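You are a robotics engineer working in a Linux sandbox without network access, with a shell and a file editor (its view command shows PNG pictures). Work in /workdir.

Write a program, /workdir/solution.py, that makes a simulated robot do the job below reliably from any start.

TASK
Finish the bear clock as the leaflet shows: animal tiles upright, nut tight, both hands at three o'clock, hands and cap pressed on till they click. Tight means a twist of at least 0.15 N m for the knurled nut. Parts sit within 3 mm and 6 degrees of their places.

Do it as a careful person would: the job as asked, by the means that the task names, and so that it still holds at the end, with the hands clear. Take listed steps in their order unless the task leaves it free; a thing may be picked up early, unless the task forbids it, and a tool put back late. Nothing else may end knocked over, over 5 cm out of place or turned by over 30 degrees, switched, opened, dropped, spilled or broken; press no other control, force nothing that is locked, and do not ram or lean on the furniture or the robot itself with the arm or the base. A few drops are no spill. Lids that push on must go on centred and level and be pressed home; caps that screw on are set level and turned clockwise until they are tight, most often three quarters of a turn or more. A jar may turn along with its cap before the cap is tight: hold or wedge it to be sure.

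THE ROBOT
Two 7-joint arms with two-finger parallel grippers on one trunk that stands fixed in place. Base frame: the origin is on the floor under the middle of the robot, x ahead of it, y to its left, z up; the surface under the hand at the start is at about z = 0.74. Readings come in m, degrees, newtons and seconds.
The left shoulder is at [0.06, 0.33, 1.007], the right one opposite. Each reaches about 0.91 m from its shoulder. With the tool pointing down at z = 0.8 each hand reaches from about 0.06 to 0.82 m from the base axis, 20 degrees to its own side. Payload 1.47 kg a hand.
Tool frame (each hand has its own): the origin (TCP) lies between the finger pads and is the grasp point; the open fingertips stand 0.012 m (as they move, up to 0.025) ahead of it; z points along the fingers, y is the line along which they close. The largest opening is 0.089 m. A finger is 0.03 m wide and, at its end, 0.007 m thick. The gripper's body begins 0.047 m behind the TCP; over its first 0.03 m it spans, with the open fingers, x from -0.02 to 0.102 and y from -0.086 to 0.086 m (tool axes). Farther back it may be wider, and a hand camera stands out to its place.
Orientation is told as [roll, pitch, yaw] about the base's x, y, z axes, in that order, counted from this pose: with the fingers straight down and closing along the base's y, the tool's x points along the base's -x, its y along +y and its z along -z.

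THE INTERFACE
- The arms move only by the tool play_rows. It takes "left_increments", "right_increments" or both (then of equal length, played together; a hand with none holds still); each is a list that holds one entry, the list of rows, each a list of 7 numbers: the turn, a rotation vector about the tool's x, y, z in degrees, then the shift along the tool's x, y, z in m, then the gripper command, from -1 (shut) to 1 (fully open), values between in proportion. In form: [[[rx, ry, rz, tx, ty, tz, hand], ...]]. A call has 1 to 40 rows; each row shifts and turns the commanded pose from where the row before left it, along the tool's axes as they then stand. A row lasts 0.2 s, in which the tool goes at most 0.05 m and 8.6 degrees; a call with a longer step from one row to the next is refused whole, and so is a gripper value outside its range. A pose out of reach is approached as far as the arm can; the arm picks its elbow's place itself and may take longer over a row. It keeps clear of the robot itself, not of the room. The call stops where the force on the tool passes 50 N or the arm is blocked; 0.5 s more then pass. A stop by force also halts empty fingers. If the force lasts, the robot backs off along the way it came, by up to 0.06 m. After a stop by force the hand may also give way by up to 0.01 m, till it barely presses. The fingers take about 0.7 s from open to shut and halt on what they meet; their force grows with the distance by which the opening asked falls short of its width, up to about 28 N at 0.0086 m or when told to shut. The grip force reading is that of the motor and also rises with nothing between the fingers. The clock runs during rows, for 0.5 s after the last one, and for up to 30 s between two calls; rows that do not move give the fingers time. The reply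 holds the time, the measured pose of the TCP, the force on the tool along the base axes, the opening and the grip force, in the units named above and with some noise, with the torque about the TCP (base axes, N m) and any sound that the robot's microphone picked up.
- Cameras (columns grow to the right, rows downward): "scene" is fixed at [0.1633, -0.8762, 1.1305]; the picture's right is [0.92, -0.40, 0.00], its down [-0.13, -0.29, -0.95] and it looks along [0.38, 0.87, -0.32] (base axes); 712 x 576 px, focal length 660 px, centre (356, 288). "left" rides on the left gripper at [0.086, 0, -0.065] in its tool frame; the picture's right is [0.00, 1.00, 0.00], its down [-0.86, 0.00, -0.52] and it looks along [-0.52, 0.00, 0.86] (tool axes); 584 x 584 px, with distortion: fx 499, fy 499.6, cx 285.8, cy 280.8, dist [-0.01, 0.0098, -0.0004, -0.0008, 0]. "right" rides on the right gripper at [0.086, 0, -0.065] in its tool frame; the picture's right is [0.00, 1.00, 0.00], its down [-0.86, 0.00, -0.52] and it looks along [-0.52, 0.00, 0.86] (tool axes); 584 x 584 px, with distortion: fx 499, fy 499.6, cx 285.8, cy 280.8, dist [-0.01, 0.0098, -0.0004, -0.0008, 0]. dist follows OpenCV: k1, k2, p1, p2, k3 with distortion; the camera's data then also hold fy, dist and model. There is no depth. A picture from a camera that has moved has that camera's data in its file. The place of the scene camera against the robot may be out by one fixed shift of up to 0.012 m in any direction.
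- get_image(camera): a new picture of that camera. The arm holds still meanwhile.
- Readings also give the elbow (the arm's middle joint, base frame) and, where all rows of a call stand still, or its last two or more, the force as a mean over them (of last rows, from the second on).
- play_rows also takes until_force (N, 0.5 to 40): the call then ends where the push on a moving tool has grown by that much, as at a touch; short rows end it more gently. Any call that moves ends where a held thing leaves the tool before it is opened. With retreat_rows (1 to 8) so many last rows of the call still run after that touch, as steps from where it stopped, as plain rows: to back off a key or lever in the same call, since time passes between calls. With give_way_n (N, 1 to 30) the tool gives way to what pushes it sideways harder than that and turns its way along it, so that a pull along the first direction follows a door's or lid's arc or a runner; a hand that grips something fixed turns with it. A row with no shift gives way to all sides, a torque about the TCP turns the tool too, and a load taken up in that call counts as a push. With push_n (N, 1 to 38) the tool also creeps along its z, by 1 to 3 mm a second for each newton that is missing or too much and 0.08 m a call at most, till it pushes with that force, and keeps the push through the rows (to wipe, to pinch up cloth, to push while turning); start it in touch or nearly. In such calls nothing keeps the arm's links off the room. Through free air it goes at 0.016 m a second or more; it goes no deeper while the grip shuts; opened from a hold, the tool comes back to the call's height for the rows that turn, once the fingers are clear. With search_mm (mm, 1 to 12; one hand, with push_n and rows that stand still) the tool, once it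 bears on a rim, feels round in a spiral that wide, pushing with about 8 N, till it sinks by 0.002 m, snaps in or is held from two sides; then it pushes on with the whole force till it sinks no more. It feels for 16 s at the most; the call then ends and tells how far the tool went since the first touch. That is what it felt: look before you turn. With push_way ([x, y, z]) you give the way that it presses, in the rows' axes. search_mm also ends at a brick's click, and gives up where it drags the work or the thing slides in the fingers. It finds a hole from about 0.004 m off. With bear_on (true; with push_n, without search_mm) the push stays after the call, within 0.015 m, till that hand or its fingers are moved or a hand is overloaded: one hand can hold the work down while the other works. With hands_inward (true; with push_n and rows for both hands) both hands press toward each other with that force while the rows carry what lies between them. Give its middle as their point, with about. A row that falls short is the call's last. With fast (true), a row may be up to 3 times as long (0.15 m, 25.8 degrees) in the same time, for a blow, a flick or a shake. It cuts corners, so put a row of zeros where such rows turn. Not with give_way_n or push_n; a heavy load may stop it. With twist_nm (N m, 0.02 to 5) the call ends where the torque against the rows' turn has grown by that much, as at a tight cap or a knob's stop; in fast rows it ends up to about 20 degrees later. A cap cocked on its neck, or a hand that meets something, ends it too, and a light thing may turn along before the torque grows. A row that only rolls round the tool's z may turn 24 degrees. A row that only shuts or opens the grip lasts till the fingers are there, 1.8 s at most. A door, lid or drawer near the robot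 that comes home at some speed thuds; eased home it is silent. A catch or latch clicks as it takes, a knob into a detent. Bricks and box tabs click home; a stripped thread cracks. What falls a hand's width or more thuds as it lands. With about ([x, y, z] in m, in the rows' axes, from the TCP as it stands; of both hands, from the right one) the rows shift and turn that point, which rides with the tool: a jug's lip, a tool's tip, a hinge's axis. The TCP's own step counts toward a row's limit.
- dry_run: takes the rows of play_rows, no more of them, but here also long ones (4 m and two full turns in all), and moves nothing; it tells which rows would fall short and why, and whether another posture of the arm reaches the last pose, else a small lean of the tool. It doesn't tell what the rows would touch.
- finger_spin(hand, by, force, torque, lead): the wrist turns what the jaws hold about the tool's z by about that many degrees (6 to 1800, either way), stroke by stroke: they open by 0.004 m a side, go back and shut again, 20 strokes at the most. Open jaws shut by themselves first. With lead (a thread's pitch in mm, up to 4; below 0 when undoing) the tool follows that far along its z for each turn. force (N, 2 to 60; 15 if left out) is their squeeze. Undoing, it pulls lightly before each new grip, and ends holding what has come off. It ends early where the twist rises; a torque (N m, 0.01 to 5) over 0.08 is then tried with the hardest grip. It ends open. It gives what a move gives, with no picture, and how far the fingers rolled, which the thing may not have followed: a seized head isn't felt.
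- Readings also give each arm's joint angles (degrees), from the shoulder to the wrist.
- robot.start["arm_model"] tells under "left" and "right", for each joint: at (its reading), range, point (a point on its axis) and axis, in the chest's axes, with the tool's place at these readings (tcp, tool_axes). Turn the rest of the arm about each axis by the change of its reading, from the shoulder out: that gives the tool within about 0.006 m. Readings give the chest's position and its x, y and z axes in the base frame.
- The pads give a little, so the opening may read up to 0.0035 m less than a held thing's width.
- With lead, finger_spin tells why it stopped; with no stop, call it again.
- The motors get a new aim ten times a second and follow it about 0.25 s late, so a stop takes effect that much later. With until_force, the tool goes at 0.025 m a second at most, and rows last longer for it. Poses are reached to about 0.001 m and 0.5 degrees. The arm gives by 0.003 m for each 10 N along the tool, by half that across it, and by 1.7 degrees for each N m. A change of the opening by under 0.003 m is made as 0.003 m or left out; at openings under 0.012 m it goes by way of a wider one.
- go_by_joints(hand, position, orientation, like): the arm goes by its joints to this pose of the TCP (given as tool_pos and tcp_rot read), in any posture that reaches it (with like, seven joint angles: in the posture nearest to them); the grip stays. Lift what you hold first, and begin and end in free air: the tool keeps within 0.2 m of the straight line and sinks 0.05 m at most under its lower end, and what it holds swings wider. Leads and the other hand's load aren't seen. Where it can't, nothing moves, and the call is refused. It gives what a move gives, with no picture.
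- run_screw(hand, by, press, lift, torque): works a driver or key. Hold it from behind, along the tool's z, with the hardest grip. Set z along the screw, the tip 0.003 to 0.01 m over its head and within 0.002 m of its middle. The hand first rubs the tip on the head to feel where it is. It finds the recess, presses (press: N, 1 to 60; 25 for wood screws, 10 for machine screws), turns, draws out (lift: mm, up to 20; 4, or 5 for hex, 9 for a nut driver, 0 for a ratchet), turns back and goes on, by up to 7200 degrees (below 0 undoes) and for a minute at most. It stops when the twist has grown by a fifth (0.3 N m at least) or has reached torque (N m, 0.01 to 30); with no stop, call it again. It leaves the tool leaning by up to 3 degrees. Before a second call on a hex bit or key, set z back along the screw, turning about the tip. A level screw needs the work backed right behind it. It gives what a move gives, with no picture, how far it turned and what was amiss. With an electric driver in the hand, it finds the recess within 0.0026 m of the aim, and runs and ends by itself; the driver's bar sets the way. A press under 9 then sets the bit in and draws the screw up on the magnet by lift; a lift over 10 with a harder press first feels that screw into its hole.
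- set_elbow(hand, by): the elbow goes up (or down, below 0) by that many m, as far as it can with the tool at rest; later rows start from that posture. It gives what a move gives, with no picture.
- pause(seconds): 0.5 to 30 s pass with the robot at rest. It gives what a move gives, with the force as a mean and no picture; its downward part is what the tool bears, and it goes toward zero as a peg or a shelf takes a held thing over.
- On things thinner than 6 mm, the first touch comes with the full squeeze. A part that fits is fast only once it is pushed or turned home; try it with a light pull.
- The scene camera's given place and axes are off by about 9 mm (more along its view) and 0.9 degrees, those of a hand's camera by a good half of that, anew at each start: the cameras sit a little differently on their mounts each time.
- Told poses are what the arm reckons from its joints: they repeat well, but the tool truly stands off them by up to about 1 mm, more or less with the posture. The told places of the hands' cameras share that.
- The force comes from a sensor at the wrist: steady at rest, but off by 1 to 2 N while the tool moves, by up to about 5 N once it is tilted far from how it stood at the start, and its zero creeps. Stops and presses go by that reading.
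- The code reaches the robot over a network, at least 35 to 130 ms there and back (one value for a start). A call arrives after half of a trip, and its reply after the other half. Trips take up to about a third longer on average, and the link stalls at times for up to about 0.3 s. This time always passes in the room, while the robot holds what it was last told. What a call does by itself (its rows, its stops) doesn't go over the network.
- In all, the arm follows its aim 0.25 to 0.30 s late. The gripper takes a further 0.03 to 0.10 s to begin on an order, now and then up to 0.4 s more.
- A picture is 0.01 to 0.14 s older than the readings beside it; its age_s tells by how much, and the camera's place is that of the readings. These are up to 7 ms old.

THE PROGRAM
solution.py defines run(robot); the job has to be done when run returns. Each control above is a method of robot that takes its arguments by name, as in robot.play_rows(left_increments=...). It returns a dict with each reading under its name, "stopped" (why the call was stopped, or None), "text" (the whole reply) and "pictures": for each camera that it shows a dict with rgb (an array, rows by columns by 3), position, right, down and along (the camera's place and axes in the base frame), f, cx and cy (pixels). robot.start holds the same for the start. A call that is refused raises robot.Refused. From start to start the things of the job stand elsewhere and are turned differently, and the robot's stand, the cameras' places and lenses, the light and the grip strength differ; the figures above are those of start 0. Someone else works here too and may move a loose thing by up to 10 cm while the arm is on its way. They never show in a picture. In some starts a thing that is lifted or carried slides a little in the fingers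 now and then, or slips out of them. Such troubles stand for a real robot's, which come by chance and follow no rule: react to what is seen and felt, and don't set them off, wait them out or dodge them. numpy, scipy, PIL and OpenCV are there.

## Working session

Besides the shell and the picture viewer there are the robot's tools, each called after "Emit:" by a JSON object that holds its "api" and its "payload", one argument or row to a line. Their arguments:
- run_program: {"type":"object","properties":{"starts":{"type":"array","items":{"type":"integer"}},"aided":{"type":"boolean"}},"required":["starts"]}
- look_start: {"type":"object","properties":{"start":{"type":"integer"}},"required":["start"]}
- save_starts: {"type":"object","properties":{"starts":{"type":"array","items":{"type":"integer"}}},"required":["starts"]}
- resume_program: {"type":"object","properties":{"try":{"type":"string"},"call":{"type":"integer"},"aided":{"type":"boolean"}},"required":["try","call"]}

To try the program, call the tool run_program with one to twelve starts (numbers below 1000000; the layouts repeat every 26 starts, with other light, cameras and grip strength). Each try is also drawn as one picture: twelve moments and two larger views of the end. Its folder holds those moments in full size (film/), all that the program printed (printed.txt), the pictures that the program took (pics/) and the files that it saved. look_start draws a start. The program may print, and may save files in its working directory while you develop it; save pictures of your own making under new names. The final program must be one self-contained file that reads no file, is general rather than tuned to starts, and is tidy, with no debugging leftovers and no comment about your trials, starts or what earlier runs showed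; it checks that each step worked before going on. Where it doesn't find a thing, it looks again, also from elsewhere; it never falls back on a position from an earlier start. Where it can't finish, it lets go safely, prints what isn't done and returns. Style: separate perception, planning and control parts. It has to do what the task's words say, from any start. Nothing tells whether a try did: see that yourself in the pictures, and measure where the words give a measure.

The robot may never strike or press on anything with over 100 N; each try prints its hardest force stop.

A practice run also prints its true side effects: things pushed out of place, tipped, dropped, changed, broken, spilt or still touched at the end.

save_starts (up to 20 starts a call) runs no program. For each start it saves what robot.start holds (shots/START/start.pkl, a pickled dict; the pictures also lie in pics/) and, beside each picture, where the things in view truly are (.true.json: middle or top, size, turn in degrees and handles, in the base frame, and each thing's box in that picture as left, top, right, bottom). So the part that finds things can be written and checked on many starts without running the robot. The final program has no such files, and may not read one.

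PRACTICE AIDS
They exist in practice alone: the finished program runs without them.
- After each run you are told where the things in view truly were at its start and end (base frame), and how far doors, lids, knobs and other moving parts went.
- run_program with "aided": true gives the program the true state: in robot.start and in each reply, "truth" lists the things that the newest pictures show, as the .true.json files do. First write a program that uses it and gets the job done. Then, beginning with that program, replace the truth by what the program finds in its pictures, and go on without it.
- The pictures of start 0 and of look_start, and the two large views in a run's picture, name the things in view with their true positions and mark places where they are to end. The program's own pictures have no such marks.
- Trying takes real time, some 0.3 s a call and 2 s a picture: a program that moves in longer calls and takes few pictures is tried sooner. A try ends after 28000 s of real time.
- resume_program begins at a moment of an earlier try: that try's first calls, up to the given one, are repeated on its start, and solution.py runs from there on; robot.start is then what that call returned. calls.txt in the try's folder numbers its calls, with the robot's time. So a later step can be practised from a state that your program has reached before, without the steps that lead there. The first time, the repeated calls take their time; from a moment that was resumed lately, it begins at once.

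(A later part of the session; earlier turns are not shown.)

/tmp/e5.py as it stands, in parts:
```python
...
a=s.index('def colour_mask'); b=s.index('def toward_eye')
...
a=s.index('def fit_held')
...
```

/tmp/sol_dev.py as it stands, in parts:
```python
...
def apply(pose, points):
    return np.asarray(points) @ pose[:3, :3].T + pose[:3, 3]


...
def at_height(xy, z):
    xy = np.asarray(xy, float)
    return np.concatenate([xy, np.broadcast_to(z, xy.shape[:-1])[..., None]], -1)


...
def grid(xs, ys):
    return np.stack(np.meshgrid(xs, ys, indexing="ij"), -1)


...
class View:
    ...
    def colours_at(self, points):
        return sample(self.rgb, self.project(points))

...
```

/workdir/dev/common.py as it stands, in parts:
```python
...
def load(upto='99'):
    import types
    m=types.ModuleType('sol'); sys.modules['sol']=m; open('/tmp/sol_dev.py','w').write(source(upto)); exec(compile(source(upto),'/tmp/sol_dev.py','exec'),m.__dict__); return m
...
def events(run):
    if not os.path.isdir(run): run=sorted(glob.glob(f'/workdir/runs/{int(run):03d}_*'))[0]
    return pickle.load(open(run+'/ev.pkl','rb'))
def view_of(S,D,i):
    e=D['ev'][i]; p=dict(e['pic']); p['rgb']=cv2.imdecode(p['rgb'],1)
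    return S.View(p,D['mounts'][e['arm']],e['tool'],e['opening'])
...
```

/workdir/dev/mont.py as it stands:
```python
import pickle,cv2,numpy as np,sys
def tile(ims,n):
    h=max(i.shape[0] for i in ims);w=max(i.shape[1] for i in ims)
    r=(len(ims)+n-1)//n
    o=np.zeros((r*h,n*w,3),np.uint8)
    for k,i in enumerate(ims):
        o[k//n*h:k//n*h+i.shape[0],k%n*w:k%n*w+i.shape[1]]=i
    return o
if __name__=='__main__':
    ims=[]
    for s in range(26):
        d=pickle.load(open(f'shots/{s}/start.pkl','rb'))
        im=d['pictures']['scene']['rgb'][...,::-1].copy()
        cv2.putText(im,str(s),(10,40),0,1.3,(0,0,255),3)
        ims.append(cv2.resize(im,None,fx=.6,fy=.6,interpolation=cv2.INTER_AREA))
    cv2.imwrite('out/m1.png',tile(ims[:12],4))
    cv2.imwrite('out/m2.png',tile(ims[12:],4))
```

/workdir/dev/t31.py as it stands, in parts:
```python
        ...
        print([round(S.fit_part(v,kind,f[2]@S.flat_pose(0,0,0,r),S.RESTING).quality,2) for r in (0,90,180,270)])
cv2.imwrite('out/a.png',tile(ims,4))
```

Emit:
{"api": "run_program", "payload": {
  "starts": [64,65,66,67,68,69,70,71,72,73,74,75]
}}

```text
start 64: the program ran to its end; ended at 594 s after 300 calls; force stops 0; side effects: none; picture: runs/025_start64/film.png
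truly, at the start (base frame, m): cow hour tile middle [0.577, 0.252, 0.747], turned 148.0 degrees; flower tile middle [0.464, -0.093, 0.747], turned -64.0 degrees; flower tile middle [0.414, 0.23, 0.747], turned 56.0 degrees; hen hour tile middle [0.555, -0.116, 0.747], turned -84.0 degrees; flower tile middle [0.741, 0.228, 0.747], turned 96.0 degrees; piglet hour tile middle [0.607, -0.155, 0.747], turned 27.0 degrees; flower tile middle [0.517, 0.397, 0.747], turned -89.0 degrees; flower tile middle [0.625, -0.228, 0.747], turned -69.0 degrees; panda hour tile middle [0.632, 0.264, 0.747], turned -109.0 degrees; flower tile middle [0.691, -0.137, 0.747], turned 59.0 degrees; flower tile middle [0.732, 0.295, 0.747], turned 1.0 degrees; flower tile middle [0.756, -0.231, 0.747], turned -80.0 degrees; rosette middle [0.894, 0.362, 0.744], turned 95.0 degrees; knurled nut middle [0.606, 0.508, 0.746], turned -71.0 degrees; short clock hand middle [0.556, -0.209, 0.745], turned 11.0 degrees; long clock hand middle [0.601, -0.407, 0.745], turned -158.0 degrees
truly, at the end (base frame, m): cow hour tile middle [0.632, -0.047, 0.772], turned -90.0 degrees; flower tile middle [0.579, -0.033, 0.772], turned -90.0 degrees; flower tile middle [0.541, 0.11, 0.772], turned 90.0 degrees; hen hour tile middle [0.737, 0.058, 0.772], turned -90.0 degrees; flower tile middle [0.58, 0.149, 0.772], turned 90.0 degrees; piglet hour tile middle [0.527, 0.059, 0.772], turned -90.0 degrees; flower tile middle [0.724, 0.111, 0.772], turned -90.0 degrees; flower tile middle [0.685, -0.033, 0.772], turned -90.0 degrees; panda hour tile middle [0.632, 0.163, 0.772], turned -90.0 degrees; flower tile middle [0.723, 0.006, 0.772], turned 90.0 degrees; flower tile middle [0.685, 0.149, 0.772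], turned 0.0 degrees; flower tile middle [0.541, 0.006, 0.772], turned -90.0 degrees; rosette middle [0.632, 0.058, 0.774], turned 45.0 degrees; knurled nut middle [0.632, 0.058, 0.785], turned -138.0 degrees; short clock hand middle [0.632, 0.037, 0.797], turned -91.0 degrees; long clock hand middle [0.665, 0.059, 0.808], turned -89.0 degrees
594 The clock is finished.
sim time 594.0 calls 300

start 65: the program ran to its end; ended at 677 s after 342 calls; force stops 0; side effects: none; picture: runs/025_start65/film.png
truly, at the start (base frame, m): cow hour tile middle [0.598, 0.085, 0.747], turned 148.0 degrees; flower tile middle [0.554, -0.258, 0.747], turned 89.0 degrees; flower tile middle [0.508, 0.138, 0.747], turned -44.0 degrees; hen hour tile middle [0.616, -0.321, 0.747], turned -57.0 degrees; flower tile middle [0.725, 0.077, 0.747], turned -83.0 degrees; piglet hour tile middle [0.761, -0.276, 0.747], turned -97.0 degrees; flower tile middle [0.598, 0.186, 0.747], turned -142.0 degrees; flower tile middle [0.553, -0.394, 0.747], turned -108.0 degrees; panda hour tile middle [0.672, 0.143, 0.747], turned -96.0 degrees; flower tile middle [0.814, -0.267, 0.747], turned 117.0 degrees; flower tile middle [0.703, 0.234, 0.747], turned -158.0 degrees; flower tile middle [0.789, -0.373, 0.747], turned -104.0 degrees; rosette middle [0.509, 0.259, 0.744], turned -154.0 degrees; knurled nut middle [0.692, 0.366, 0.746], turned 87.0 degrees; short clock hand middle [0.705, -0.375, 0.745], turned -155.0 degrees; long clock hand middle [0.634, -0.447, 0.745], turned 136.0 degrees
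truly, at the end (base frame, m): cow hour tile middle [0.681, -0.197, 0.772], turned -89.0 degrees; flower tile middle [0.629, -0.184, 0.772], turned 90.0 degrees; flower tile middle [0.59, -0.04, 0.772], turned -90.0 degrees; hen hour tile middle [0.786, -0.093, 0.772], turned -90.0 degrees; flower tile middle [0.628, -0.002, 0.772], turned -90.0 degrees; piglet hour tile middle [0.575, -0.092, 0.772], turned -90.0 degrees; flower tile middle [0.772, -0.039, 0.772], turned -180.0 degrees; flower tile middle [0.733, -0.183, 0.772], turned -90.0 degrees; panda hour tile middle [0.68, 0.012, 0.772], turned -90.0 degrees; flower tile middle [0.772, -0.144, 0.772], turned 90.0 degrees; flower tile middle [0.733, -0.002, 0.772], turned -180.0 degrees; flower tile middle [0.59, -0.145, 0.772], turned -90.0 degrees; rosette middle [0.68, -0.092, 0.774], turned 180.0 degrees; knurled nut middle [0.681, -0.093, 0.785], turned -24.0 degrees; short clock hand middle [0.681, -0.114, 0.797], turned -90.0 degrees; long clock hand middle [0.714, -0.092, 0.808], turned -90.0 degrees
152 knurled nut: it no longer lies as it did
163 knurled nut: it no longer lies as it did
677 The clock is finished.
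sim time 677.4 calls 342

start 66: the program ran to its end; ended at 675 s after 338 calls; force stops 0; side effects: none; picture: runs/025_start66/film.png
truly, at the start (base frame, m): cow hour tile middle [0.482, 0.13, 0.747], turned -75.0 degrees; flower tile middle [0.439, -0.08, 0.747], turned -41.0 degrees; flower tile middle [0.453, 0.24, 0.747], turned -63.0 degrees; hen hour tile middle [0.484, -0.255, 0.747], turned -160.0 degrees; flower tile middle [0.568, 0.161, 0.747], turned 151.0 degrees; piglet hour tile middle [0.544, -0.231, 0.747], turned -80.0 degrees; flower tile middle [0.613, 0.25, 0.747], turned 168.0 degrees; flower tile middle [0.634, -0.276, 0.747], turned -68.0 degrees; panda hour tile middle [0.639, 0.154, 0.747], turned -161.0 degrees; flower tile middle [0.686, -0.212, 0.747], turned -22.0 degrees; flower tile middle [0.725, 0.149, 0.747], turned -88.0 degrees; flower tile middle [0.747, -0.3, 0.747], turned 179.0 degrees; rosette middle [0.628, 0.401, 0.744], turned 8.0 degrees; knurled nut middle [0.703, 0.283, 0.746], turned -33.0 degrees; short clock hand middle [0.489, -0.39, 0.745], turned -71.0 degrees; long clock hand middle [0.562, -0.384, 0.745], turned 127.0 degrees
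truly, at the end (base frame, m): cow hour tile middle [0.633, -0.147, 0.772], turned -90.0 degrees; flower tile middle [0.581, -0.133, 0.772], turned -90.0 degrees; flower tile middle [0.543, 0.01, 0.772], turned -90.0 degrees; hen hour tile middle [0.738, -0.042, 0.772], turned -90.0 degrees; flower tile middle [0.581, 0.049, 0.772], turned -180.0 degrees; piglet hour tile middle [0.528, -0.042, 0.772], turned -90.0 degrees; flower tile middle [0.724, 0.011, 0.772], turned 91.0 degrees; flower tile middle [0.686, -0.133, 0.772], turned -90.0 degrees; panda hour tile middle [0.633, 0.063, 0.772], turned -90.0 degrees; flower tile middle [0.724, -0.095, 0.772], turned 0.0 degrees; flower tile middle [0.686, 0.049, 0.772], turned -89.0 degrees; flower tile middle [0.542, -0.095, 0.772], turned -180.0 degrees; rosette middle [0.633, -0.042, 0.774], turned -45.0 degrees; knurled nut middle [0.633, -0.042, 0.785], turned -86.0 degrees; short clock hand middle [0.633, -0.063, 0.797], turned -90.0 degrees; long clock hand middle [0.666, -0.042, 0.808], turned -90.0 degrees
484 green flower tile: it has slid in the fingers
675 The clock is finished.
sim time 674.8 calls 338

start 67: the program ran to its end; ended at 584 s after 296 calls; force stops 0; side effects: none; picture: runs/025_start67/film.png
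truly, at the start (base frame, m): cow hour tile middle [0.425, 0.147, 0.747], turned -59.0 degrees; flower tile middle [0.457, -0.091, 0.747], turned -119.0 degrees; flower tile middle [0.431, 0.277, 0.747], turned -176.0 degrees; hen hour tile middle [0.465, -0.157, 0.747], turned 149.0 degrees; flower tile middle [0.641, 0.296, 0.747], turned -108.0 degrees; piglet hour tile middle [0.749, -0.117, 0.747], turned -94.0 degrees; flower tile middle [0.559, 0.325, 0.747], turned -98.0 degrees; flower tile middle [0.567, -0.154, 0.747], turned -107.0 degrees; panda hour tile middle [0.567, 0.261, 0.747], turned -17.0 degrees; flower tile middle [0.69, -0.159, 0.747], turned -38.0 degrees; flower tile middle [0.769, 0.239, 0.747], turned -112.0 degrees; flower tile middle [0.764, -0.286, 0.747], turned 115.0 degrees; rosette middle [0.752, 0.482, 0.744], turned -21.0 degrees; knurled nut middle [0.597, 0.441, 0.746], turned -85.0 degrees; short clock hand middle [0.529, -0.263, 0.745], turned 58.0 degrees; long clock hand middle [0.711, -0.288, 0.745], turned 9.0 degrees
truly, at the end (base frame, m): cow hour tile middle [0.632, -0.047, 0.772], turned -90.0 degrees; flower tile middle [0.58, -0.033, 0.772], turned -90.0 degrees; flower tile middle [0.541, 0.11, 0.772], turned 180.0 degrees; hen hour tile middle [0.737, 0.058, 0.772], turned -90.0 degrees; flower tile middle [0.58, 0.149, 0.772], turned -90.0 degrees; piglet hour tile middle [0.528, 0.058, 0.772], turned -90.0 degrees; flower tile middle [0.542, 0.005, 0.772], turned -90.0 degrees; flower tile middle [0.685, -0.032, 0.772], turned -90.0 degrees; panda hour tile middle [0.632, 0.163, 0.772], turned -90.0 degrees; flower tile middle [0.723, 0.005, 0.772], turned 0.0 degrees; flower tile middle [0.685, 0.15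, 0.772], turned -90.0 degrees; flower tile middle [0.724, 0.111, 0.772], turned -180.0 degrees; rosette middle [0.631, 0.058, 0.774], turned -45.0 degrees; knurled nut middle [0.632, 0.058, 0.785], turned -153.0 degrees; short clock hand middle [0.632, 0.037, 0.797], turned -90.0 degrees; long clock hand middle [0.665, 0.058, 0.808], turned -91.0 degrees
90 knurled nut: it no longer lies as it did
584 The clock is finished.
sim time 584.1 calls 296

start 68: the program ran to its end; ended at 672 s after 339 calls; force stops 0; side effects: none; picture: runs/025_start68/film.png
truly, at the start (base frame, m): cow hour tile middle [0.41, 0.136, 0.747], turned -144.0 degrees; flower tile middle [0.346, -0.055, 0.747], turned -129.0 degrees; flower tile middle [0.517, 0.39, 0.747], turned -166.0 degrees; hen hour tile middle [0.486, -0.132, 0.747], turned -32.0 degrees; flower tile middle [0.484, 0.249, 0.747], turned 28.0 degrees; piglet hour tile middle [0.636, -0.209, 0.747], turned 180.0 degrees; flower tile middle [0.584, 0.276, 0.747], turned -80.0 degrees; flower tile middle [0.582, -0.148, 0.747], turned 30.0 degrees; panda hour tile middle [0.641, 0.295, 0.747], turned -126.0 degrees; flower tile middle [0.687, -0.152, 0.747], turned 89.0 degrees; flower tile middle [0.73, 0.225, 0.747], turned 92.0 degrees; flower tile middle [0.789, -0.199, 0.747], turned -71.0 degrees; rosette middle [0.407, 0.29, 0.744], turned 85.0 degrees; knurled nut middle [0.631, 0.466, 0.746], turned -120.0 degrees; short clock hand middle [0.547, -0.424, 0.745], turned 4.0 degrees; long clock hand middle [0.719, -0.275, 0.745], turned 76.0 degrees
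truly, at the end (base frame, m): cow hour tile middle [0.583, -0.046, 0.772], turned -90.0 degrees; flower tile middle [0.53, -0.033, 0.772], turned -90.0 degrees; flower tile middle [0.493, 0.111, 0.772], turned -180.0 degrees; hen hour tile middle [0.688, 0.058, 0.772], turned -90.0 degrees; flower tile middle [0.531, 0.149, 0.772], turned 0.0 degrees; piglet hour tile middle [0.478, 0.058, 0.772], turned -90.0 degrees; flower tile middle [0.492, 0.006, 0.772], turned -90.0 degrees; flower tile middle [0.636, -0.032, 0.772], turned 0.0 degrees; panda hour tile middle [0.583, 0.163, 0.772], turned -90.0 degrees; flower tile middle [0.674, 0.006, 0.772], turned 90.0 degrees; flower tile middle [0.636, 0.15, 0.772], turned 90.0 degrees; flower tile middle [0.674, 0.111, 0.772], turned 0.0 degrees; rosette middle [0.583, 0.058, 0.774], turned 45.0 degrees; knurled nut middle [0.583, 0.059, 0.785], turned -171.0 degrees; short clock hand middle [0.583, 0.038, 0.797], turned -90.0 degrees; long clock hand middle [0.616, 0.058, 0.808], turned -91.0 degrees
309 hen tile: it has slid in the fingers
329 hen tile: it no longer lies as it did
672 The clock is finished.
sim time 672.4 calls 339

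start 69: the program ran to its end; ended at 678 s after 346 calls; force stops 0; side effects: none; picture: runs/025_start69/film.png
truly, at the start (base frame, m): cow hour tile middle [0.523, 0.169, 0.747], turned 8.0 degrees; flower tile middle [0.503, -0.248, 0.747], turned -93.0 degrees; flower tile middle [0.429, 0.241, 0.747], turned -159.0 degrees; hen hour tile middle [0.566, -0.368, 0.747], turned -111.0 degrees; flower tile middle [0.574, 0.132, 0.747], turned -95.0 degrees; piglet hour tile middle [0.642, -0.223, 0.747], turned -96.0 degrees; flower tile middle [0.565, 0.225, 0.747], turned 127.0 degrees; flower tile middle [0.667, -0.283, 0.747], turned -68.0 degrees; panda hour tile middle [0.623, 0.206, 0.747], turned -144.0 degrees; flower tile middle [0.784, -0.265, 0.747], turned -85.0 degrees; flower tile middle [0.711, 0.181, 0.747], turned -66.0 degrees; flower tile middle [0.888, -0.252, 0.747], turned 118.0 degrees; rosette middle [0.789, 0.401, 0.744], turned -162.0 degrees; knurled nut middle [0.559, 0.284, 0.746], turned 35.0 degrees; short clock hand middle [0.515, -0.466, 0.745], turned -172.0 degrees; long clock hand middle [0.691, -0.455, 0.745], turned 157.0 degrees
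truly, at the end (base frame, m): cow hour tile middle [0.633, -0.146, 0.772], turned -90.0 degrees; flower tile middle [0.581, -0.133, 0.772], turned -90.0 degrees; flower tile middle [0.542, 0.011, 0.772], turned 179.0 degrees; hen hour tile middle [0.738, -0.042, 0.772], turned -90.0 degrees; flower tile middle [0.581, 0.05, 0.772], turned -90.0 degrees; piglet hour tile middle [0.528, -0.041, 0.772], turned -90.0 degrees; flower tile middle [0.543, -0.095, 0.772], turned 90.0 degrees; flower tile middle [0.686, -0.132, 0.772], turned -89.0 degrees; panda hour tile middle [0.633, 0.063, 0.772], turned -90.0 degrees; flower tile middle [0.724, -0.094, 0.772], turned -89.0 degrees; flower tile middle [0.686, 0.049, 0.772], turned -90.0 degrees; flower tile middle [0.724, 0.011, 0.772], turned -180.0 degrees; rosette middle [0.632, -0.042, 0.774], turned -180.0 degrees; knurled nut middle [0.633, -0.041, 0.785], turned -25.0 degrees; short clock hand middle [0.633, -0.062, 0.797], turned -90.0 degrees; long clock hand middle [0.666, -0.042, 0.808], turned -90.0 degrees
418 pink flower tile: it has slid in the fingers
611 long hand: it slipped out of the fingers
678 The clock is finished.
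sim time 677.8 calls 346

start 70: the program ran to its end; ended at 616 s after 305 calls; force stops 0; side effects: none; picture: runs/025_start70/film.png
truly, at the start (base frame, m): cow hour tile middle [0.4, 0.1, 0.747], turned 111.0 degrees; flower tile middle [0.449, -0.105, 0.747], turned -132.0 degrees; flower tile middle [0.534, 0.232, 0.747], turned -71.0 degrees; hen hour tile middle [0.423, -0.297, 0.747], turned -122.0 degrees; flower tile middle [0.684, 0.143, 0.747], turned -75.0 degrees; piglet hour tile middle [0.591, -0.235, 0.747], turned -61.0 degrees; flower tile middle [0.622, 0.136, 0.747], turned -38.0 degrees; flower tile middle [0.662, -0.281, 0.747], turned -8.0 degrees; panda hour tile middle [0.754, 0.132, 0.747], turned 74.0 degrees; flower tile middle [0.655, -0.221, 0.747], turned -11.0 degrees; flower tile middle [0.722, 0.245, 0.747], turned 79.0 degrees; flower tile middle [0.758, -0.26, 0.747], turned -33.0 degrees; rosette middle [0.794, 0.356, 0.744], turned 145.0 degrees; knurled nut middle [0.65, 0.335, 0.746], turned 26.0 degrees; short clock hand middle [0.597, -0.33, 0.745], turned -78.0 degrees; long clock hand middle [0.633, -0.421, 0.745], turned 114.0 degrees
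truly, at the end (base frame, m): cow hour tile middle [0.633, -0.148, 0.772], turned -90.0 degrees; flower tile middle [0.58, -0.133, 0.772], turned -90.0 degrees; flower tile middle [0.542, 0.01, 0.772], turned -90.0 degrees; hen hour tile middle [0.738, -0.042, 0.772], turned -90.0 degrees; flower tile middle [0.58, 0.048, 0.772], turned -90.0 degrees; piglet hour tile middle [0.528, -0.042, 0.772], turned -90.0 degrees; flower tile middle [0.542, -0.095, 0.772], turned -90.0 degrees; flower tile middle [0.685, -0.134, 0.772], turned 0.0 degrees; panda hour tile middle [0.632, 0.063, 0.772], turned -90.0 degrees; flower tile middle [0.723, -0.095, 0.772], turned 0.0 degrees; flower tile middle [0.685, 0.048, 0.772], turned 90.0 degrees; flower tile middle [0.723, 0.01, 0.772], turned 0.0 degrees; rosette middle [0.633, -0.043, 0.774], turned 90.0 degrees; knurled nut middle [0.632, -0.042, 0.785], turned -26.0 degrees; short clock hand middle [0.632, -0.063, 0.797], turned -90.0 degrees; long clock hand middle [0.665, -0.042, 0.808], turned -90.0 degrees
616 The clock is finished.
sim time 616.0 calls 305

start 71: the program ran to its end; ended at 794 s after 411 calls; force stops 0; side effects: none; picture: runs/025_start71/film.png
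truly, at the start (base frame, m): cow hour tile middle [0.651, 0.107, 0.747], turned -174.0 degrees; flower tile middle [0.545, -0.283, 0.747], turned -45.0 degrees; flower tile middle [0.603, 0.096, 0.747], turned -99.0 degrees; hen hour tile middle [0.535, -0.36, 0.747], turned 50.0 degrees; flower tile middle [0.787, 0.176, 0.747], turned -92.0 degrees; piglet hour tile middle [0.693, -0.276, 0.747], turned 101.0 degrees; flower tile middle [0.571, 0.156, 0.747], turned -72.0 degrees; flower tile middle [0.638, -0.349, 0.747], turned 86.0 degrees; panda hour tile middle [0.718, 0.176, 0.747], turned -139.0 degrees; flower tile middle [0.771, -0.266, 0.747], turned -49.0 degrees; flower tile middle [0.91, 0.206, 0.747], turned -148.0 degrees; flower tile middle [0.845, -0.332, 0.747], turned -68.0 degrees; rosette middle [0.506, 0.201, 0.744], turned -64.0 degrees; knurled nut middle [0.712, 0.325, 0.746], turned -134.0 degrees; short clock hand middle [0.481, -0.429, 0.745], turned -10.0 degrees; long clock hand middle [0.666, -0.477, 0.745], turned -40.0 degrees
truly, at the end (base frame, m): cow hour tile middle [0.683, -0.198, 0.772], turned -90.0 degrees; flower tile middle [0.631, -0.184, 0.772], turned 0.0 degrees; flower tile middle [0.592, -0.04, 0.772], turned -90.0 degrees; hen hour tile middle [0.788, -0.093, 0.772], turned -90.0 degrees; flower tile middle [0.63, -0.002, 0.772], turned -90.0 degrees; piglet hour tile middle [0.579, -0.093, 0.772], turned -90.0 degrees; flower tile middle [0.592, -0.145, 0.772], turned -90.0 degrees; flower tile middle [0.736, -0.183, 0.772], turned 89.0 degrees; panda hour tile middle [0.683, 0.012, 0.772], turned -90.0 degrees; flower tile middle [0.774, -0.145, 0.772], turned 0.0 degrees; flower tile middle [0.736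, -0.001, 0.772], turned -180.0 degrees; flower tile middle [0.773, -0.04, 0.772], turned -90.0 degrees; rosette middle [0.684, -0.092, 0.774], turned -90.0 degrees; knurled nut middle [0.683, -0.093, 0.785], turned 126.0 degrees; short clock hand middle [0.683, -0.114, 0.797], turned -90.0 degrees; long clock hand middle [0.716, -0.092, 0.808], turned -89.0 degrees
88 knurled nut: it no longer lies as it did
97 knurled nut: it no longer lies as it did
794 The clock is finished.
sim time 794.0 calls 411

start 72: the program ran to its end; ended at 596 s after 306 calls; force stops 0; side effects: none; picture: runs/025_start72/film.png
truly, at the start (base frame, m): cow hour tile middle [0.425, 0.11, 0.747], turned 0.0 degrees; flower tile middle [0.501, -0.223, 0.747], turned 76.0 degrees; flower tile middle [0.661, 0.247, 0.747], turned 128.0 degrees; hen hour tile middle [0.468, -0.317, 0.747], turned 84.0 degrees; flower tile middle [0.705, 0.134, 0.747], turned -106.0 degrees; piglet hour tile middle [0.561, -0.285, 0.747], turned -90.0 degrees; flower tile middle [0.681, 0.189, 0.747], turned 94.0 degrees; flower tile middle [0.589, -0.223, 0.747], turned -71.0 degrees; panda hour tile middle [0.746, 0.206, 0.747], turned 160.0 degrees; flower tile middle [0.69, -0.244, 0.747], turned 40.0 degrees; flower tile middle [0.827, 0.225, 0.747], turned 63.0 degrees; flower tile middle [0.682, -0.322, 0.747], turned 19.0 degrees; rosette middle [0.571, 0.252, 0.744], turned -7.0 degrees; knurled nut middle [0.538, 0.324, 0.746], turned 60.0 degrees; short clock hand middle [0.521, -0.386, 0.745], turned -7.0 degrees; long clock hand middle [0.65, -0.372, 0.745], turned -85.0 degrees
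truly, at the end (base frame, m): cow hour tile middle [0.634, -0.146, 0.772], turned -91.0 degrees; flower tile middle [0.581, -0.131, 0.772], turned 89.0 degrees; flower tile middle [0.543, 0.012, 0.772], turned 90.0 degrees; hen hour tile middle [0.739, -0.041, 0.772], turned -90.0 degrees; flower tile middle [0.581, 0.051, 0.772], turned -90.0 degrees; piglet hour tile middle [0.529, -0.04, 0.772], turned -90.0 degrees; flower tile middle [0.725, 0.012, 0.772], turned 90.0 degrees; flower tile middle [0.686, -0.132, 0.772], turned -90.0 degrees; panda hour tile middle [0.634, 0.065, 0.772], turned -90.0 degrees; flower tile middle [0.724, -0.094, 0.772], turned 90.0 degrees; flower tile middle [0.686, 0.051, 0.772], turned 0.0 degrees; flower tile middle [0.543, -0.093, 0.772], turned 90.0 degrees; rosette middle [0.634, -0.041, 0.774], turned -45.0 degrees; knurled nut middle [0.634, -0.041, 0.785], turned 4.0 degrees; short clock hand middle [0.633, -0.062, 0.797], turned -90.0 degrees; long clock hand middle [0.667, -0.04, 0.808], turned -89.0 degrees
265 panda tile: it has slid in the fingers
303 cow tile: it no longer lies as it did
596 The clock is finished.
sim time 595.8 calls 306

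start 73: the program ran to its end; ended at 588 s after 293 calls; force stops 0; side effects: none; picture: runs/025_start73/film.png
truly, at the start (base frame, m): cow hour tile middle [0.458, 0.129, 0.747], turned -62.0 degrees; flower tile middle [0.54, -0.194, 0.747], turned 142.0 degrees; flower tile middle [0.507, 0.235, 0.747], turned 61.0 degrees; hen hour tile middle [0.534, -0.257, 0.747], turned 144.0 degrees; flower tile middle [0.561, 0.214, 0.747], turned -80.0 degrees; piglet hour tile middle [0.628, -0.17, 0.747], turned 121.0 degrees; flower tile middle [0.623, 0.264, 0.747], turned 62.0 degrees; flower tile middle [0.596, -0.226, 0.747], turned -96.0 degrees; panda hour tile middle [0.711, 0.229, 0.747], turned -105.0 degrees; flower tile middle [0.755, -0.16, 0.747], turned -69.0 degrees; flower tile middle [0.593, 0.321, 0.747], turned 84.0 degrees; flower tile middle [0.778, -0.279, 0.747], turned -106.0 degrees; rosette middle [0.81, 0.239, 0.744], turned -40.0 degrees; short clock hand middle [0.435, -0.288, 0.745], turned -37.0 degrees; long clock hand middle [0.567, -0.336, 0.745], turned 70.0 degrees; centre cap middle [0.607, 0.442, 0.746], turned 75.0 degrees
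truly, at the end (base frame, m): cow hour tile middle [0.633, -0.096, 0.772], turned -90.0 degrees; flower tile middle [0.58, -0.082, 0.772], turned -180.0 degrees; flower tile middle [0.542, 0.061, 0.772], turned 0.0 degrees; hen hour tile middle [0.738, 0.009, 0.772], turned -90.0 degrees; flower tile middle [0.581, 0.099, 0.772], turned -90.0 degrees; piglet hour tile middle [0.528, 0.009, 0.772], turned -90.0 degrees; flower tile middle [0.542, -0.044, 0.772], turned 0.0 degrees; flower tile middle [0.685, -0.082, 0.772], turned -90.0 degrees; panda hour tile middle [0.633, 0.114, 0.772], turned -90.0 degrees; flower tile middle [0.724, -0.044, 0.772], turned -90.0 degrees; flower tile middle [0.686, 0.1, 0.772], turned 90.0 degrees; flower tile middle [0.723, 0.06, 0.772], turned 0.0 degrees; rosette middle [0.633, 0.009, 0.774], turned -45.0 degrees; knurled nut middle [0.632, 0.008, 0.785], turned 162.0 degrees; short clock hand middle [0.632, -0.013, 0.797], turned -90.0 degrees; long clock hand middle [0.665, 0.01, 0.808], turned -88.0 degrees
456 green flower tile: it no longer lies as it did
588 The clock is finished.
sim time 588.5 calls 293

start 74: the program ran to its end; ended at 670 s after 327 calls; force stops 0; side effects: none; picture: runs/025_start74/film.png
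truly, at the start (base frame, m): cow hour tile middle [0.489, 0.168, 0.747], turned -111.0 degrees; flower tile middle [0.464, -0.123, 0.747], turned 129.0 degrees; flower tile middle [0.561, 0.207, 0.747], turned 166.0 degrees; hen hour tile middle [0.583, -0.165, 0.747], turned 71.0 degrees; flower tile middle [0.702, 0.176, 0.747], turned -104.0 degrees; piglet hour tile middle [0.616, -0.223, 0.747], turned -93.0 degrees; flower tile middle [0.566, 0.268, 0.747], turned 126.0 degrees; flower tile middle [0.673, -0.22, 0.747], turned -118.0 degrees; panda hour tile middle [0.769, 0.21, 0.747], turned 45.0 degrees; flower tile middle [0.785, -0.173, 0.747], turned 22.0 degrees; flower tile middle [0.656, 0.279, 0.747], turned 126.0 degrees; flower tile middle [0.785, -0.289, 0.747], turned 169.0 degrees; rosette middle [0.708, 0.392, 0.744], turned -45.0 degrees; knurled nut middle [0.627, 0.373, 0.746], turned 79.0 degrees; short clock hand middle [0.435, -0.259, 0.745], turned 67.0 degrees; long clock hand middle [0.665, -0.392, 0.745], turned 152.0 degrees
truly, at the end (base frame, m): cow hour tile middle [0.683, -0.097, 0.772], turned -90.0 degrees; flower tile middle [0.63, -0.082, 0.772], turned 90.0 degrees; flower tile middle [0.592, 0.061, 0.772], turned 180.0 degrees; hen hour tile middle [0.788, 0.009, 0.772], turned -90.0 degrees; flower tile middle [0.63, 0.099, 0.772], turned -90.0 degrees; piglet hour tile middle [0.578, 0.009, 0.772], turned -90.0 degrees; flower tile middle [0.592, -0.044, 0.772], turned 90.0 degrees; flower tile middle [0.735, -0.082, 0.772], turned -90.0 degrees; panda hour tile middle [0.683, 0.114, 0.772], turned -90.0 degrees; flower tile middle [0.773, -0.044, 0.772], turned -1.0 degrees; flower tile middle [0.735, 0.1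, 0.772], turned 90.0 degrees; flower tile middle [0.774, 0.062, 0.772], turned 90.0 degrees; rosette middle [0.683, 0.008, 0.774], turned -90.0 degrees; knurled nut middle [0.683, 0.009, 0.785], turned 26.0 degrees; short clock hand middle [0.683, -0.012, 0.797], turned -90.0 degrees; long clock hand middle [0.716, 0.009, 0.808], turned -89.0 degrees
475 blue flower tile: it has slid in the fingers
670 The clock is finished.
sim time 670.2 calls 327

start 75: the program ran to its end; ended at 740 s after 373 calls; force stops 0; side effects: none; picture: runs/025_start75/film.png
truly, at the start (base frame, m): cow hour tile middle [0.57, 0.123, 0.747], turned -85.0 degrees; flower tile middle [0.566, -0.213, 0.747], turned -170.0 degrees; flower tile middle [0.529, 0.203, 0.747], turned 134.0 degrees; hen hour tile middle [0.462, -0.334, 0.747], turned -176.0 degrees; flower tile middle [0.804, 0.153, 0.747], turned -88.0 degrees; piglet hour tile middle [0.654, -0.254, 0.747], turned -82.0 degrees; flower tile middle [0.634, 0.158, 0.747], turned -108.0 degrees; flower tile middle [0.586, -0.339, 0.747], turned 6.0 degrees; panda hour tile middle [0.738, 0.147, 0.747], turned -60.0 degrees; flower tile middle [0.74, -0.261, 0.747], turned 109.0 degrees; flower tile middle [0.766, 0.251, 0.747], turned -131.0 degrees; flower tile middle [0.802, -0.315, 0.747], turned 26.0 degrees; rosette middle [0.672, 0.287, 0.744], turned -58.0 degrees; knurled nut middle [0.832, 0.383, 0.746], turned 109.0 degrees; short clock hand middle [0.579, -0.451, 0.745], turned 34.0 degrees; long clock hand middle [0.667, -0.449, 0.745], turned -6.0 degrees
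truly, at the end (base frame, m): cow hour tile middle [0.683, -0.147, 0.772], turned -90.0 degrees; flower tile middle [0.631, -0.133, 0.772], turned -179.0 degrees; flower tile middle [0.592, 0.011, 0.772], turned 90.0 degrees; hen hour tile middle [0.788, -0.042, 0.772], turned -90.0 degrees; flower tile middle [0.63, 0.049, 0.772], turned -90.0 degrees; piglet hour tile middle [0.578, -0.042, 0.772], turned -90.0 degrees; flower tile middle [0.592, -0.095, 0.772], turned -90.0 degrees; flower tile middle [0.736, -0.132, 0.772], turned 0.0 degrees; panda hour tile middle [0.683, 0.063, 0.772], turned -90.0 degrees; flower tile middle [0.774, -0.094, 0.772], turned 180.0 degrees; flower tile middle [0.736, 0.049, 0.772], turned -179.0 degrees; flower tile middle [0.774, 0.01, 0.772], turned 90.0 degrees; rosette middle [0.684, -0.043, 0.774], turned -90.0 degrees; knurled nut middle [0.683, -0.042, 0.785], turned 11.0 degrees; short clock hand middle [0.683, -0.063, 0.797], turned -90.0 degrees; long clock hand middle [0.716, -0.041, 0.808], turned -88.0 degrees
92 knurled nut: the fingers met something on their way down
740 The clock is finished.
sim time 740.5 calls 373
```

```bash
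cd /workdir; for d in runs/025_*; do echo "$d snaps $(grep -c "'heard': 'snap'" $d/log.txt) other: $(grep -o "'heard': '[^']*'" $d/log.txt | grep -v "'snap'" | sort | uniq -c | tr '\n' ' ') nut: $(grep "finger" $d/log.txt | grep -v PRINT | tail -1 | sed 's/.*J \[[^]]*\]//' | cut -c1-150) unseated $(grep -c 'SEATED False' $d/log.txt)"; done; ls runs/025_start75 runs/025_start75/film; sed -n '/PLAN knurled/,/PLAN panda/p' runs/025_start75/log.txt | cut -c1-200 | sed 's/J \[[^]]*\]//' | head -24; cat runs/025_start75/calls.txt | head -3
```

```text
runs/025_start64 snaps 3 other:  nut:  {'fingers rolled': 1044.0, 'strokes': 8} the twist at the wrist rose to the torque asked for unseated 1
runs/025_start65 snaps 3 other:  nut:  {'fingers rolled': 1018.0, 'strokes': 8} the twist at the wrist rose to the torque asked for unseated 0
runs/025_start66 snaps 3 other:  nut:  {'fingers rolled': 1043.0, 'strokes': 8} the twist at the wrist rose to the torque asked for unseated 0
runs/025_start67 snaps 3 other:  nut:  {'fingers rolled': 994.0, 'strokes': 8} the twist at the wrist rose to the torque asked for unseated 0
runs/025_start68 snaps 3 other:  nut:  {'fingers rolled': 272.0, 'strokes': 4} the twist at the wrist rose to the torque asked for unseated 2
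runs/025_start69 snaps 3 other:  nut:  {'fingers rolled': 324.0, 'strokes': 4} the twist at the wrist rose to the torque asked for unseated 0
runs/025_start70 snaps 3 other:  nut:  {'fingers rolled': 1017.0, 'strokes': 8} the twist at the wrist rose to the torque asked for unseated 0
runs/025_start71 snaps 3 other:  nut:  {'fingers rolled': 1033.0, 'strokes': 8} the twist at the wrist rose to the torque asked for unseated 0
runs/025_start72 snaps 3 other:  nut:  {'fingers rolled': 1018.0, 'strokes': 8} the twist at the wrist rose to the torque asked for unseated 0
runs/025_start73 snaps 3 other:  nut:  {'fingers rolled': 1.0, 'strokes': 2} the twist at the wrist rose to the torque asked for unseated 0
runs/025_start74 snaps 3 other:  nut:  {'fingers rolled': 1015.0, 'strokes': 8} the twist at the wrist rose to the torque asked for unseated 0
runs/025_start75 snaps 3 other:  nut:  {'fingers rolled': 1043.0, 'strokes': 9} the twist at the wrist rose to the torque asked for unseated 0
runs/025_start75:
calls.txt
ev.pkl
film
film.png
log.txt
pics
printed.txt
solution.py

runs/025_start75/film:
00_0s.png
01_26s.png
02_49s.png
03_75s.png
04_101s.png
05_135s.png
06_164s.png
07_336s.png
08_422s.png
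09_524s.png
10_622s.png
11_740s.png
  84.4 PLAN knurled nut False ('left', array([832.01, 382.07]), 'tilt', 20, 'cost', np.float64(2.79)) 0.2s
  85.8 #47 l play_r 1  [683.3 -45.3 843.9] F [-0.1, 0.0, 0.1] Mz -0.01 w 0.0347   
  87.0 #48 l go_by_   [683.7 -44.6 870.3] F [0.0, 0.0, 0.1] Mz -0.02 w 0.0353   
  88.6 #49 l go_by_   [833.1 382.7 816.7] F [-0.2, 0.1, 0.4] Mz -0.01 w 0.0353   
  88.6 #50 picture 17 left pose-aim [ 0.04 -0.56 -0.17 -0.21 -0.3   0.  ]
  88.6    parts 0.5s ['knurl 832.1 382.2 19 q0.94']
  90.3 #51 l play_r 2  [832.  381.9 787.6] F [-0.7, 0.2, -0.5] Mz -0.02 w 0.0347   
  91.7 #52 l play_r 4 {'until_force': 5} [834.3 382.1 774.2] F [-0.2, -0.1, 0.5] Mz -0.01 w 0.0353   
  91.7 PRINT knurled nut: the fingers met something on their way down
  92.7 #53 l play_r 1  [834.5 382.6 773.9] F [-0.3, -0.2, 0.0] Mz 0.0 w 0.0458   
  93.9 #54 l play_r 3  [834.2 382.8 818.3] F [-0.3, 0.0, 0.2] Mz -0.01 w 0.0458   
  95.1 #55 l play_r 1  [834.2 382.7 818.2] F [-0.4, -0.2, -0.1] Mz 0.0 w 0.0886   
  96.6 #56 l go_by_   [697.9 -51.3 973.6] F [0.1, -0.2, 0.4] Mz -0.01 w 0.0886   
  96.6 #57 picture 18 left pose-aim [ 0.62  0.46 -0.33  0.21 -0.1  -0.03]
  96.6    clock [-0.44 -0.04 -0.41 -0.02 -0.01  0.04]
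  98.4 #58 l go_by_   [806.6 380.1 883.8] F [-0.7, -0.2, 0.5] Mz 0.0 w 0.0886   
  98.4 #59 picture 19 left pose-aim [-0.41  0.26 -0.66  0.02 -0.1  -0.05]
  98.4    parts 0.5s ['knurl 832.1 382.7 19 q0.88']
  98.4    suspect knurled nut (array([832.14, 382.71, 746.01]), 0, 0.88) 0.0s
 101.3 #60 l go_by_   [814.3 405.4 850.5] F [0.1, -0.1, 0.1] Mz 0.0 w 0.0886   
 101.3 #61 picture 20 left pose-aim [ 0.61 -0.36 -0.7  -0.26 -0.2  -0.1 ]
 103.6 #62 l go_by_   [821.8 381.5 853.7] F [-0.2, -0.1, 0.0] Mz 0.0 w 0.0886   
 103.6 #63 picture 21 left pose-aim [ 0.43  0.51 -0.52 -0.2  -0.1  -0.01]
 106.0 #64 l go_by_   [817.1 357.2 849.6] F [-0.2, 0.2, 0.3] Mz -0.03 w 0.0886   
1 1.1 s go_by_joints
2 2.6 s go_by_joints
3 4.6 s go_by_joints
```

```bash
cd /workdir; cat > dev/ends.py <<'EOF'
from common import *
S=load('30'); ims=[]
for run in sorted(glob.glob(f'runs/{sys.argv[1]}_*')):
    D=events(run); i=len(D['ev'])-1; v=view_of(S,D,i); e=D['ev'][i]
    xy=S.grid(np.linspace(.15,-.15,330),np.linspace(.15,-.15,330))
    im=v.colours_at(S.apply(e['clock'],S.at_height(xy,0.005)))[...,::-1].astype(np.uint8).copy()
    cv2.putText(im,run[-2:],(4,20),0,.7,(0,0,255),2); ims.append(im)
while len(ims)%4: ims.append(ims[0]*0)
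cv2.imwrite('out/a.png',np.vstack([np.hstack(ims[i:i+4]) for i in range(0,len(ims),4)]))
EOF
python dev/ends.py 025
```

```text
(no output)
```

View /workdir/out/a.png

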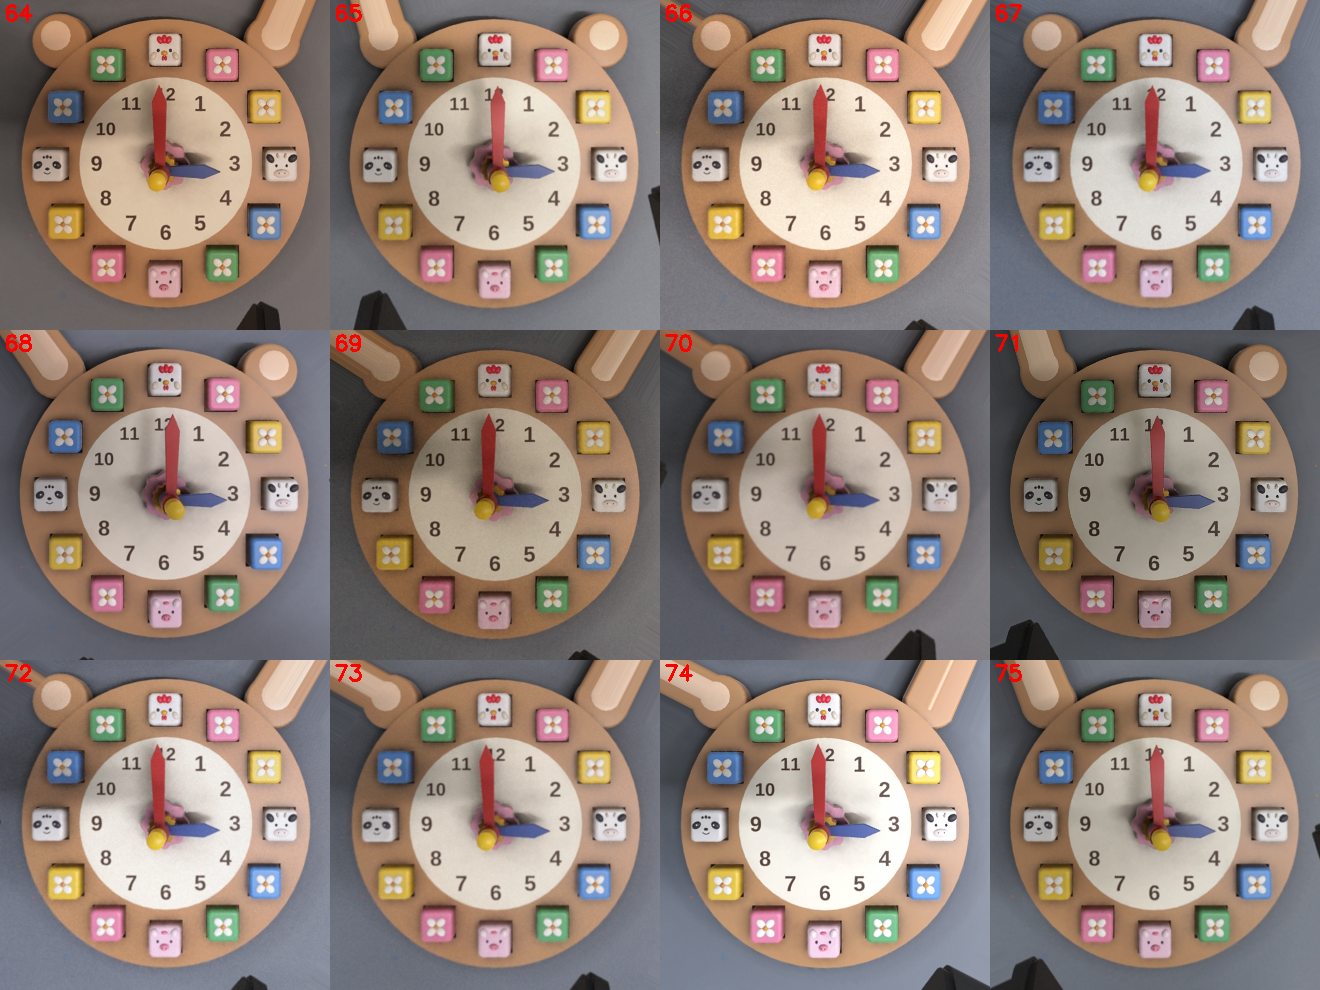

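```bash
cd /workdir; for s in 64 68 69 73; do echo == $s; grep -B2 -A1 " finger " runs/025_start$s/log.txt | sed 's/J \[[^]]*\]//; s/{.by.*lead.: 1.25}//' | cut -c1-290; done; grep -h "SEATED False" runs/025_*/log.txt; sed -n '/PLAN knurled/,/PLAN panda/p' runs/025_start75/log.txt | grep -A8 "PLAN knurled" | sed -n 10,20p | cut -c1-170
```

```text
== 64
 102.8 #57 l play_r 22 {'until_force': 4} [632.8  58.6 811.4] F [0.0, 0.2, -0.1] Mz 0.0 w 0.0232   stopped in row 21 (left hand): TOUCHong as the tool got
 102.8    SUNK True knurled nut [-0.27 -0.14 -4.74  0.05  0.01 -0.11]
 163.9 #58 l finger   [633.   58.3 810.3] F [-0.1, 0.2, 0.0] Mz -0.01 w 0.0352  {'fingers rolled': 1150.0, 'strokes': 7} 
 239.8 #59 l finger   [633.   59.4 809.8] F [-0.1, -0.3, -0.2] Mz 0.0 w 0.0352  {'fingers rolled': 1044.0, 'strokes': 8} the twist at the wrist rose to the torque asked for
 240.8 #60 l play_r 1  [633.   59.4 809.8] F [-0.1, -0.2, -0.2] Mz 0.0 w 0.0464   
== 68
 102.0 #56 l play_r 22 {'until_force': 4} [581.9  56.9 811.5] F [0.1, 0.1, 0.2] Mz 0.01 w 0.0248   stopped in row 20 (left hand): TOUCHong as the tool got
 102.0    SUNK True knurled nut [ 0.01  0.26 -4.97  0.02 -0.   -0.16]
 162.5 #57 l finger   [582.3  57.9 811. ] F [0.1, 0.0, 0.0] Mz 0.01 w 0.0381  {'fingers rolled': 1010.0, 'strokes': 7} 
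 223.0 #58 l finger   [582.   58.2 809.3] F [0.2, 0.1, 0.1] Mz 0.01 w 0.0381  {'fingers rolled': 900.0, 'strokes': 6} 
 258.3 #59 l finger   [581.9  57.4 809.1] F [0.3, 0.0, 0.1] Mz 0.0 w 0.0372  {'fingers rolled': 272.0, 'strokes': 4} the twist at the wrist rose to the torque asked for
 259.4 #60 l play_r 1  [581.9  57.4 809.1] F [0.3, 0.1, 0.2] Mz 0.0 w 0.0484   
== 69
 103.7 #57 l play_r 22 {'until_force': 4} [631.9 -43.  811.4] F [0.7, -0.3, -0.3] Mz 0.0 w 0.0249   stopped in row 22 (left hand): TOUCHong as the tool got
 103.7    SUNK True knurled nut [-0.22 -0.09 -5.2   0.01  0.03 -0.18]
 164.3 #58 l finger   [632.6 -41.8 811.2] F [-0.2, -0.1, -0.1] Mz -0.01 w 0.038  {'fingers rolled': 970.0, 'strokes': 6} 
 223.8 #59 l finger   [632.5 -42.1 811.5] F [0.1, -0.2, -0.5] Mz 0.0 w 0.0377  {'fingers rolled': 900.0, 'strokes': 6} 
 259.5 #60 l finger   [631.9 -42.5 810.9] F [0.4, 0.1, -0.6] Mz -0.01 w 0.0371  {'fingers rolled': 324.0, 'strokes': 4} the twist at the wrist rose to the torque asked for
 260.5 #61 l play_r 1  [631.9 -42.5 810.9] F [0.4, 0.1, -0.6] Mz -0.01 w 0.0484   
== 73
 102.4 #57 l play_r 22 {'until_force': 4} [633.7   8.3 811.4] F [-0.2, 0.1, 0.4] Mz -0.14 w 0.0235   stopped in row 21 (left hand): TOUCHong as the tool got
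 102.4    SUNK True knurled nut [ 0.14  0.07 -4.64  0.   -0.03  0.28]
 163.4 #58 l finger   [633.2   8.2 809.6] F [-0.3, 0.0, -0.4] Mz 0.0 w 0.0363  {'fingers rolled': 1090.0, 'strokes': 7} 
 234.1 #59 l finger   [633.    9.  807.5] F [-0.2, 0.1, 0.1] Mz 0.0 w 0.0352  {'fingers rolled': 1080.0, 'strokes': 7} 
 235.1 #60 l play_r 2  [633.1   9.1 809.7] F [-0.4, 0.0, 0.3] Mz 0.0 w 0.0352   
 254.4 #61 l finger   [633.4   8.8 809.6] F [-0.3, 0.1, -0.1] Mz 0.01 w 0.0352  {'fingers rolled': 1.0, 'strokes': 2} the twist at the wrist rose to the torque asked for
 255.5 #62 l play_r 1  [633.4   8.8 809.6] F [-0.2, 0.0, -0.1] Mz 0.01 w 0.0464   
 413.2    SEATED False yellow flower tile [-0.01  2.42  3.27  0.22  0.63 -0.36] 0.79
 581.8    SEATED False long hand [ 0.15 -0.02  1.55 -0.39  0.73  1.96] 0.67
 599.1    SEATED False long hand [ 0.12 -0.07  0.    0.05 -0.24 -0.94] 0.71
--
 106.0 PLAN knurled nut False ('left', array([832.28, 382.28]), 'tilt', 20, 'cost', np.float64(2.8)) 0.2s
 114.0 #66 l play_r 1  [817.3 357.7 849.3] F [-0.3, 0.1, 0.5] Mz -0.02 w 0.0343 J [  4  62   0  47 -25  62  73]  
 117.0 #67 l go_by_   [833.5 381.5 816.5] F [-0.2, -0.1, 0.1] Mz 0.0 w 0.0343 J [ -7  63   2  50  12  50 -39]  
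 117.0 #68 picture 23 left pose-aim [ 0.29  0.17  0.04  0.03  0.1  -0.34]
 117.0    parts 0.6s ['knurl 832.1 382.1 19 q0.88']
 118.8 #69 l play_r 2  [833.  381.4 789.8] F [-0.2, 0.0, 0.2] Mz -0.02 w 0.0343 J [ -7  65   2  51  12  48 -39]  
 120.2 #70 l play_r 4 {'until_force': 5} [833.  381.4 771.8] F [-0.2, 0.1, -0.1] Mz 0.0 w 0.0343 J [ -7  67   2  50  12  46 -40]  
 121.2 #71 l play_r 1  [833.  381.5 771.8] F [-0.3, -0.2, 0.1] Mz 0.01 w 0.0248 J [ -7  67   2  50  12  46 -40]  
 128.4 #72 l play_r 32  [463.2  -3.4 792.3] F [0.4, 0.0, -0.6] Mz -0.02 w 0.0248 J [  2  26  33 123  11  30 -82]  
--
```

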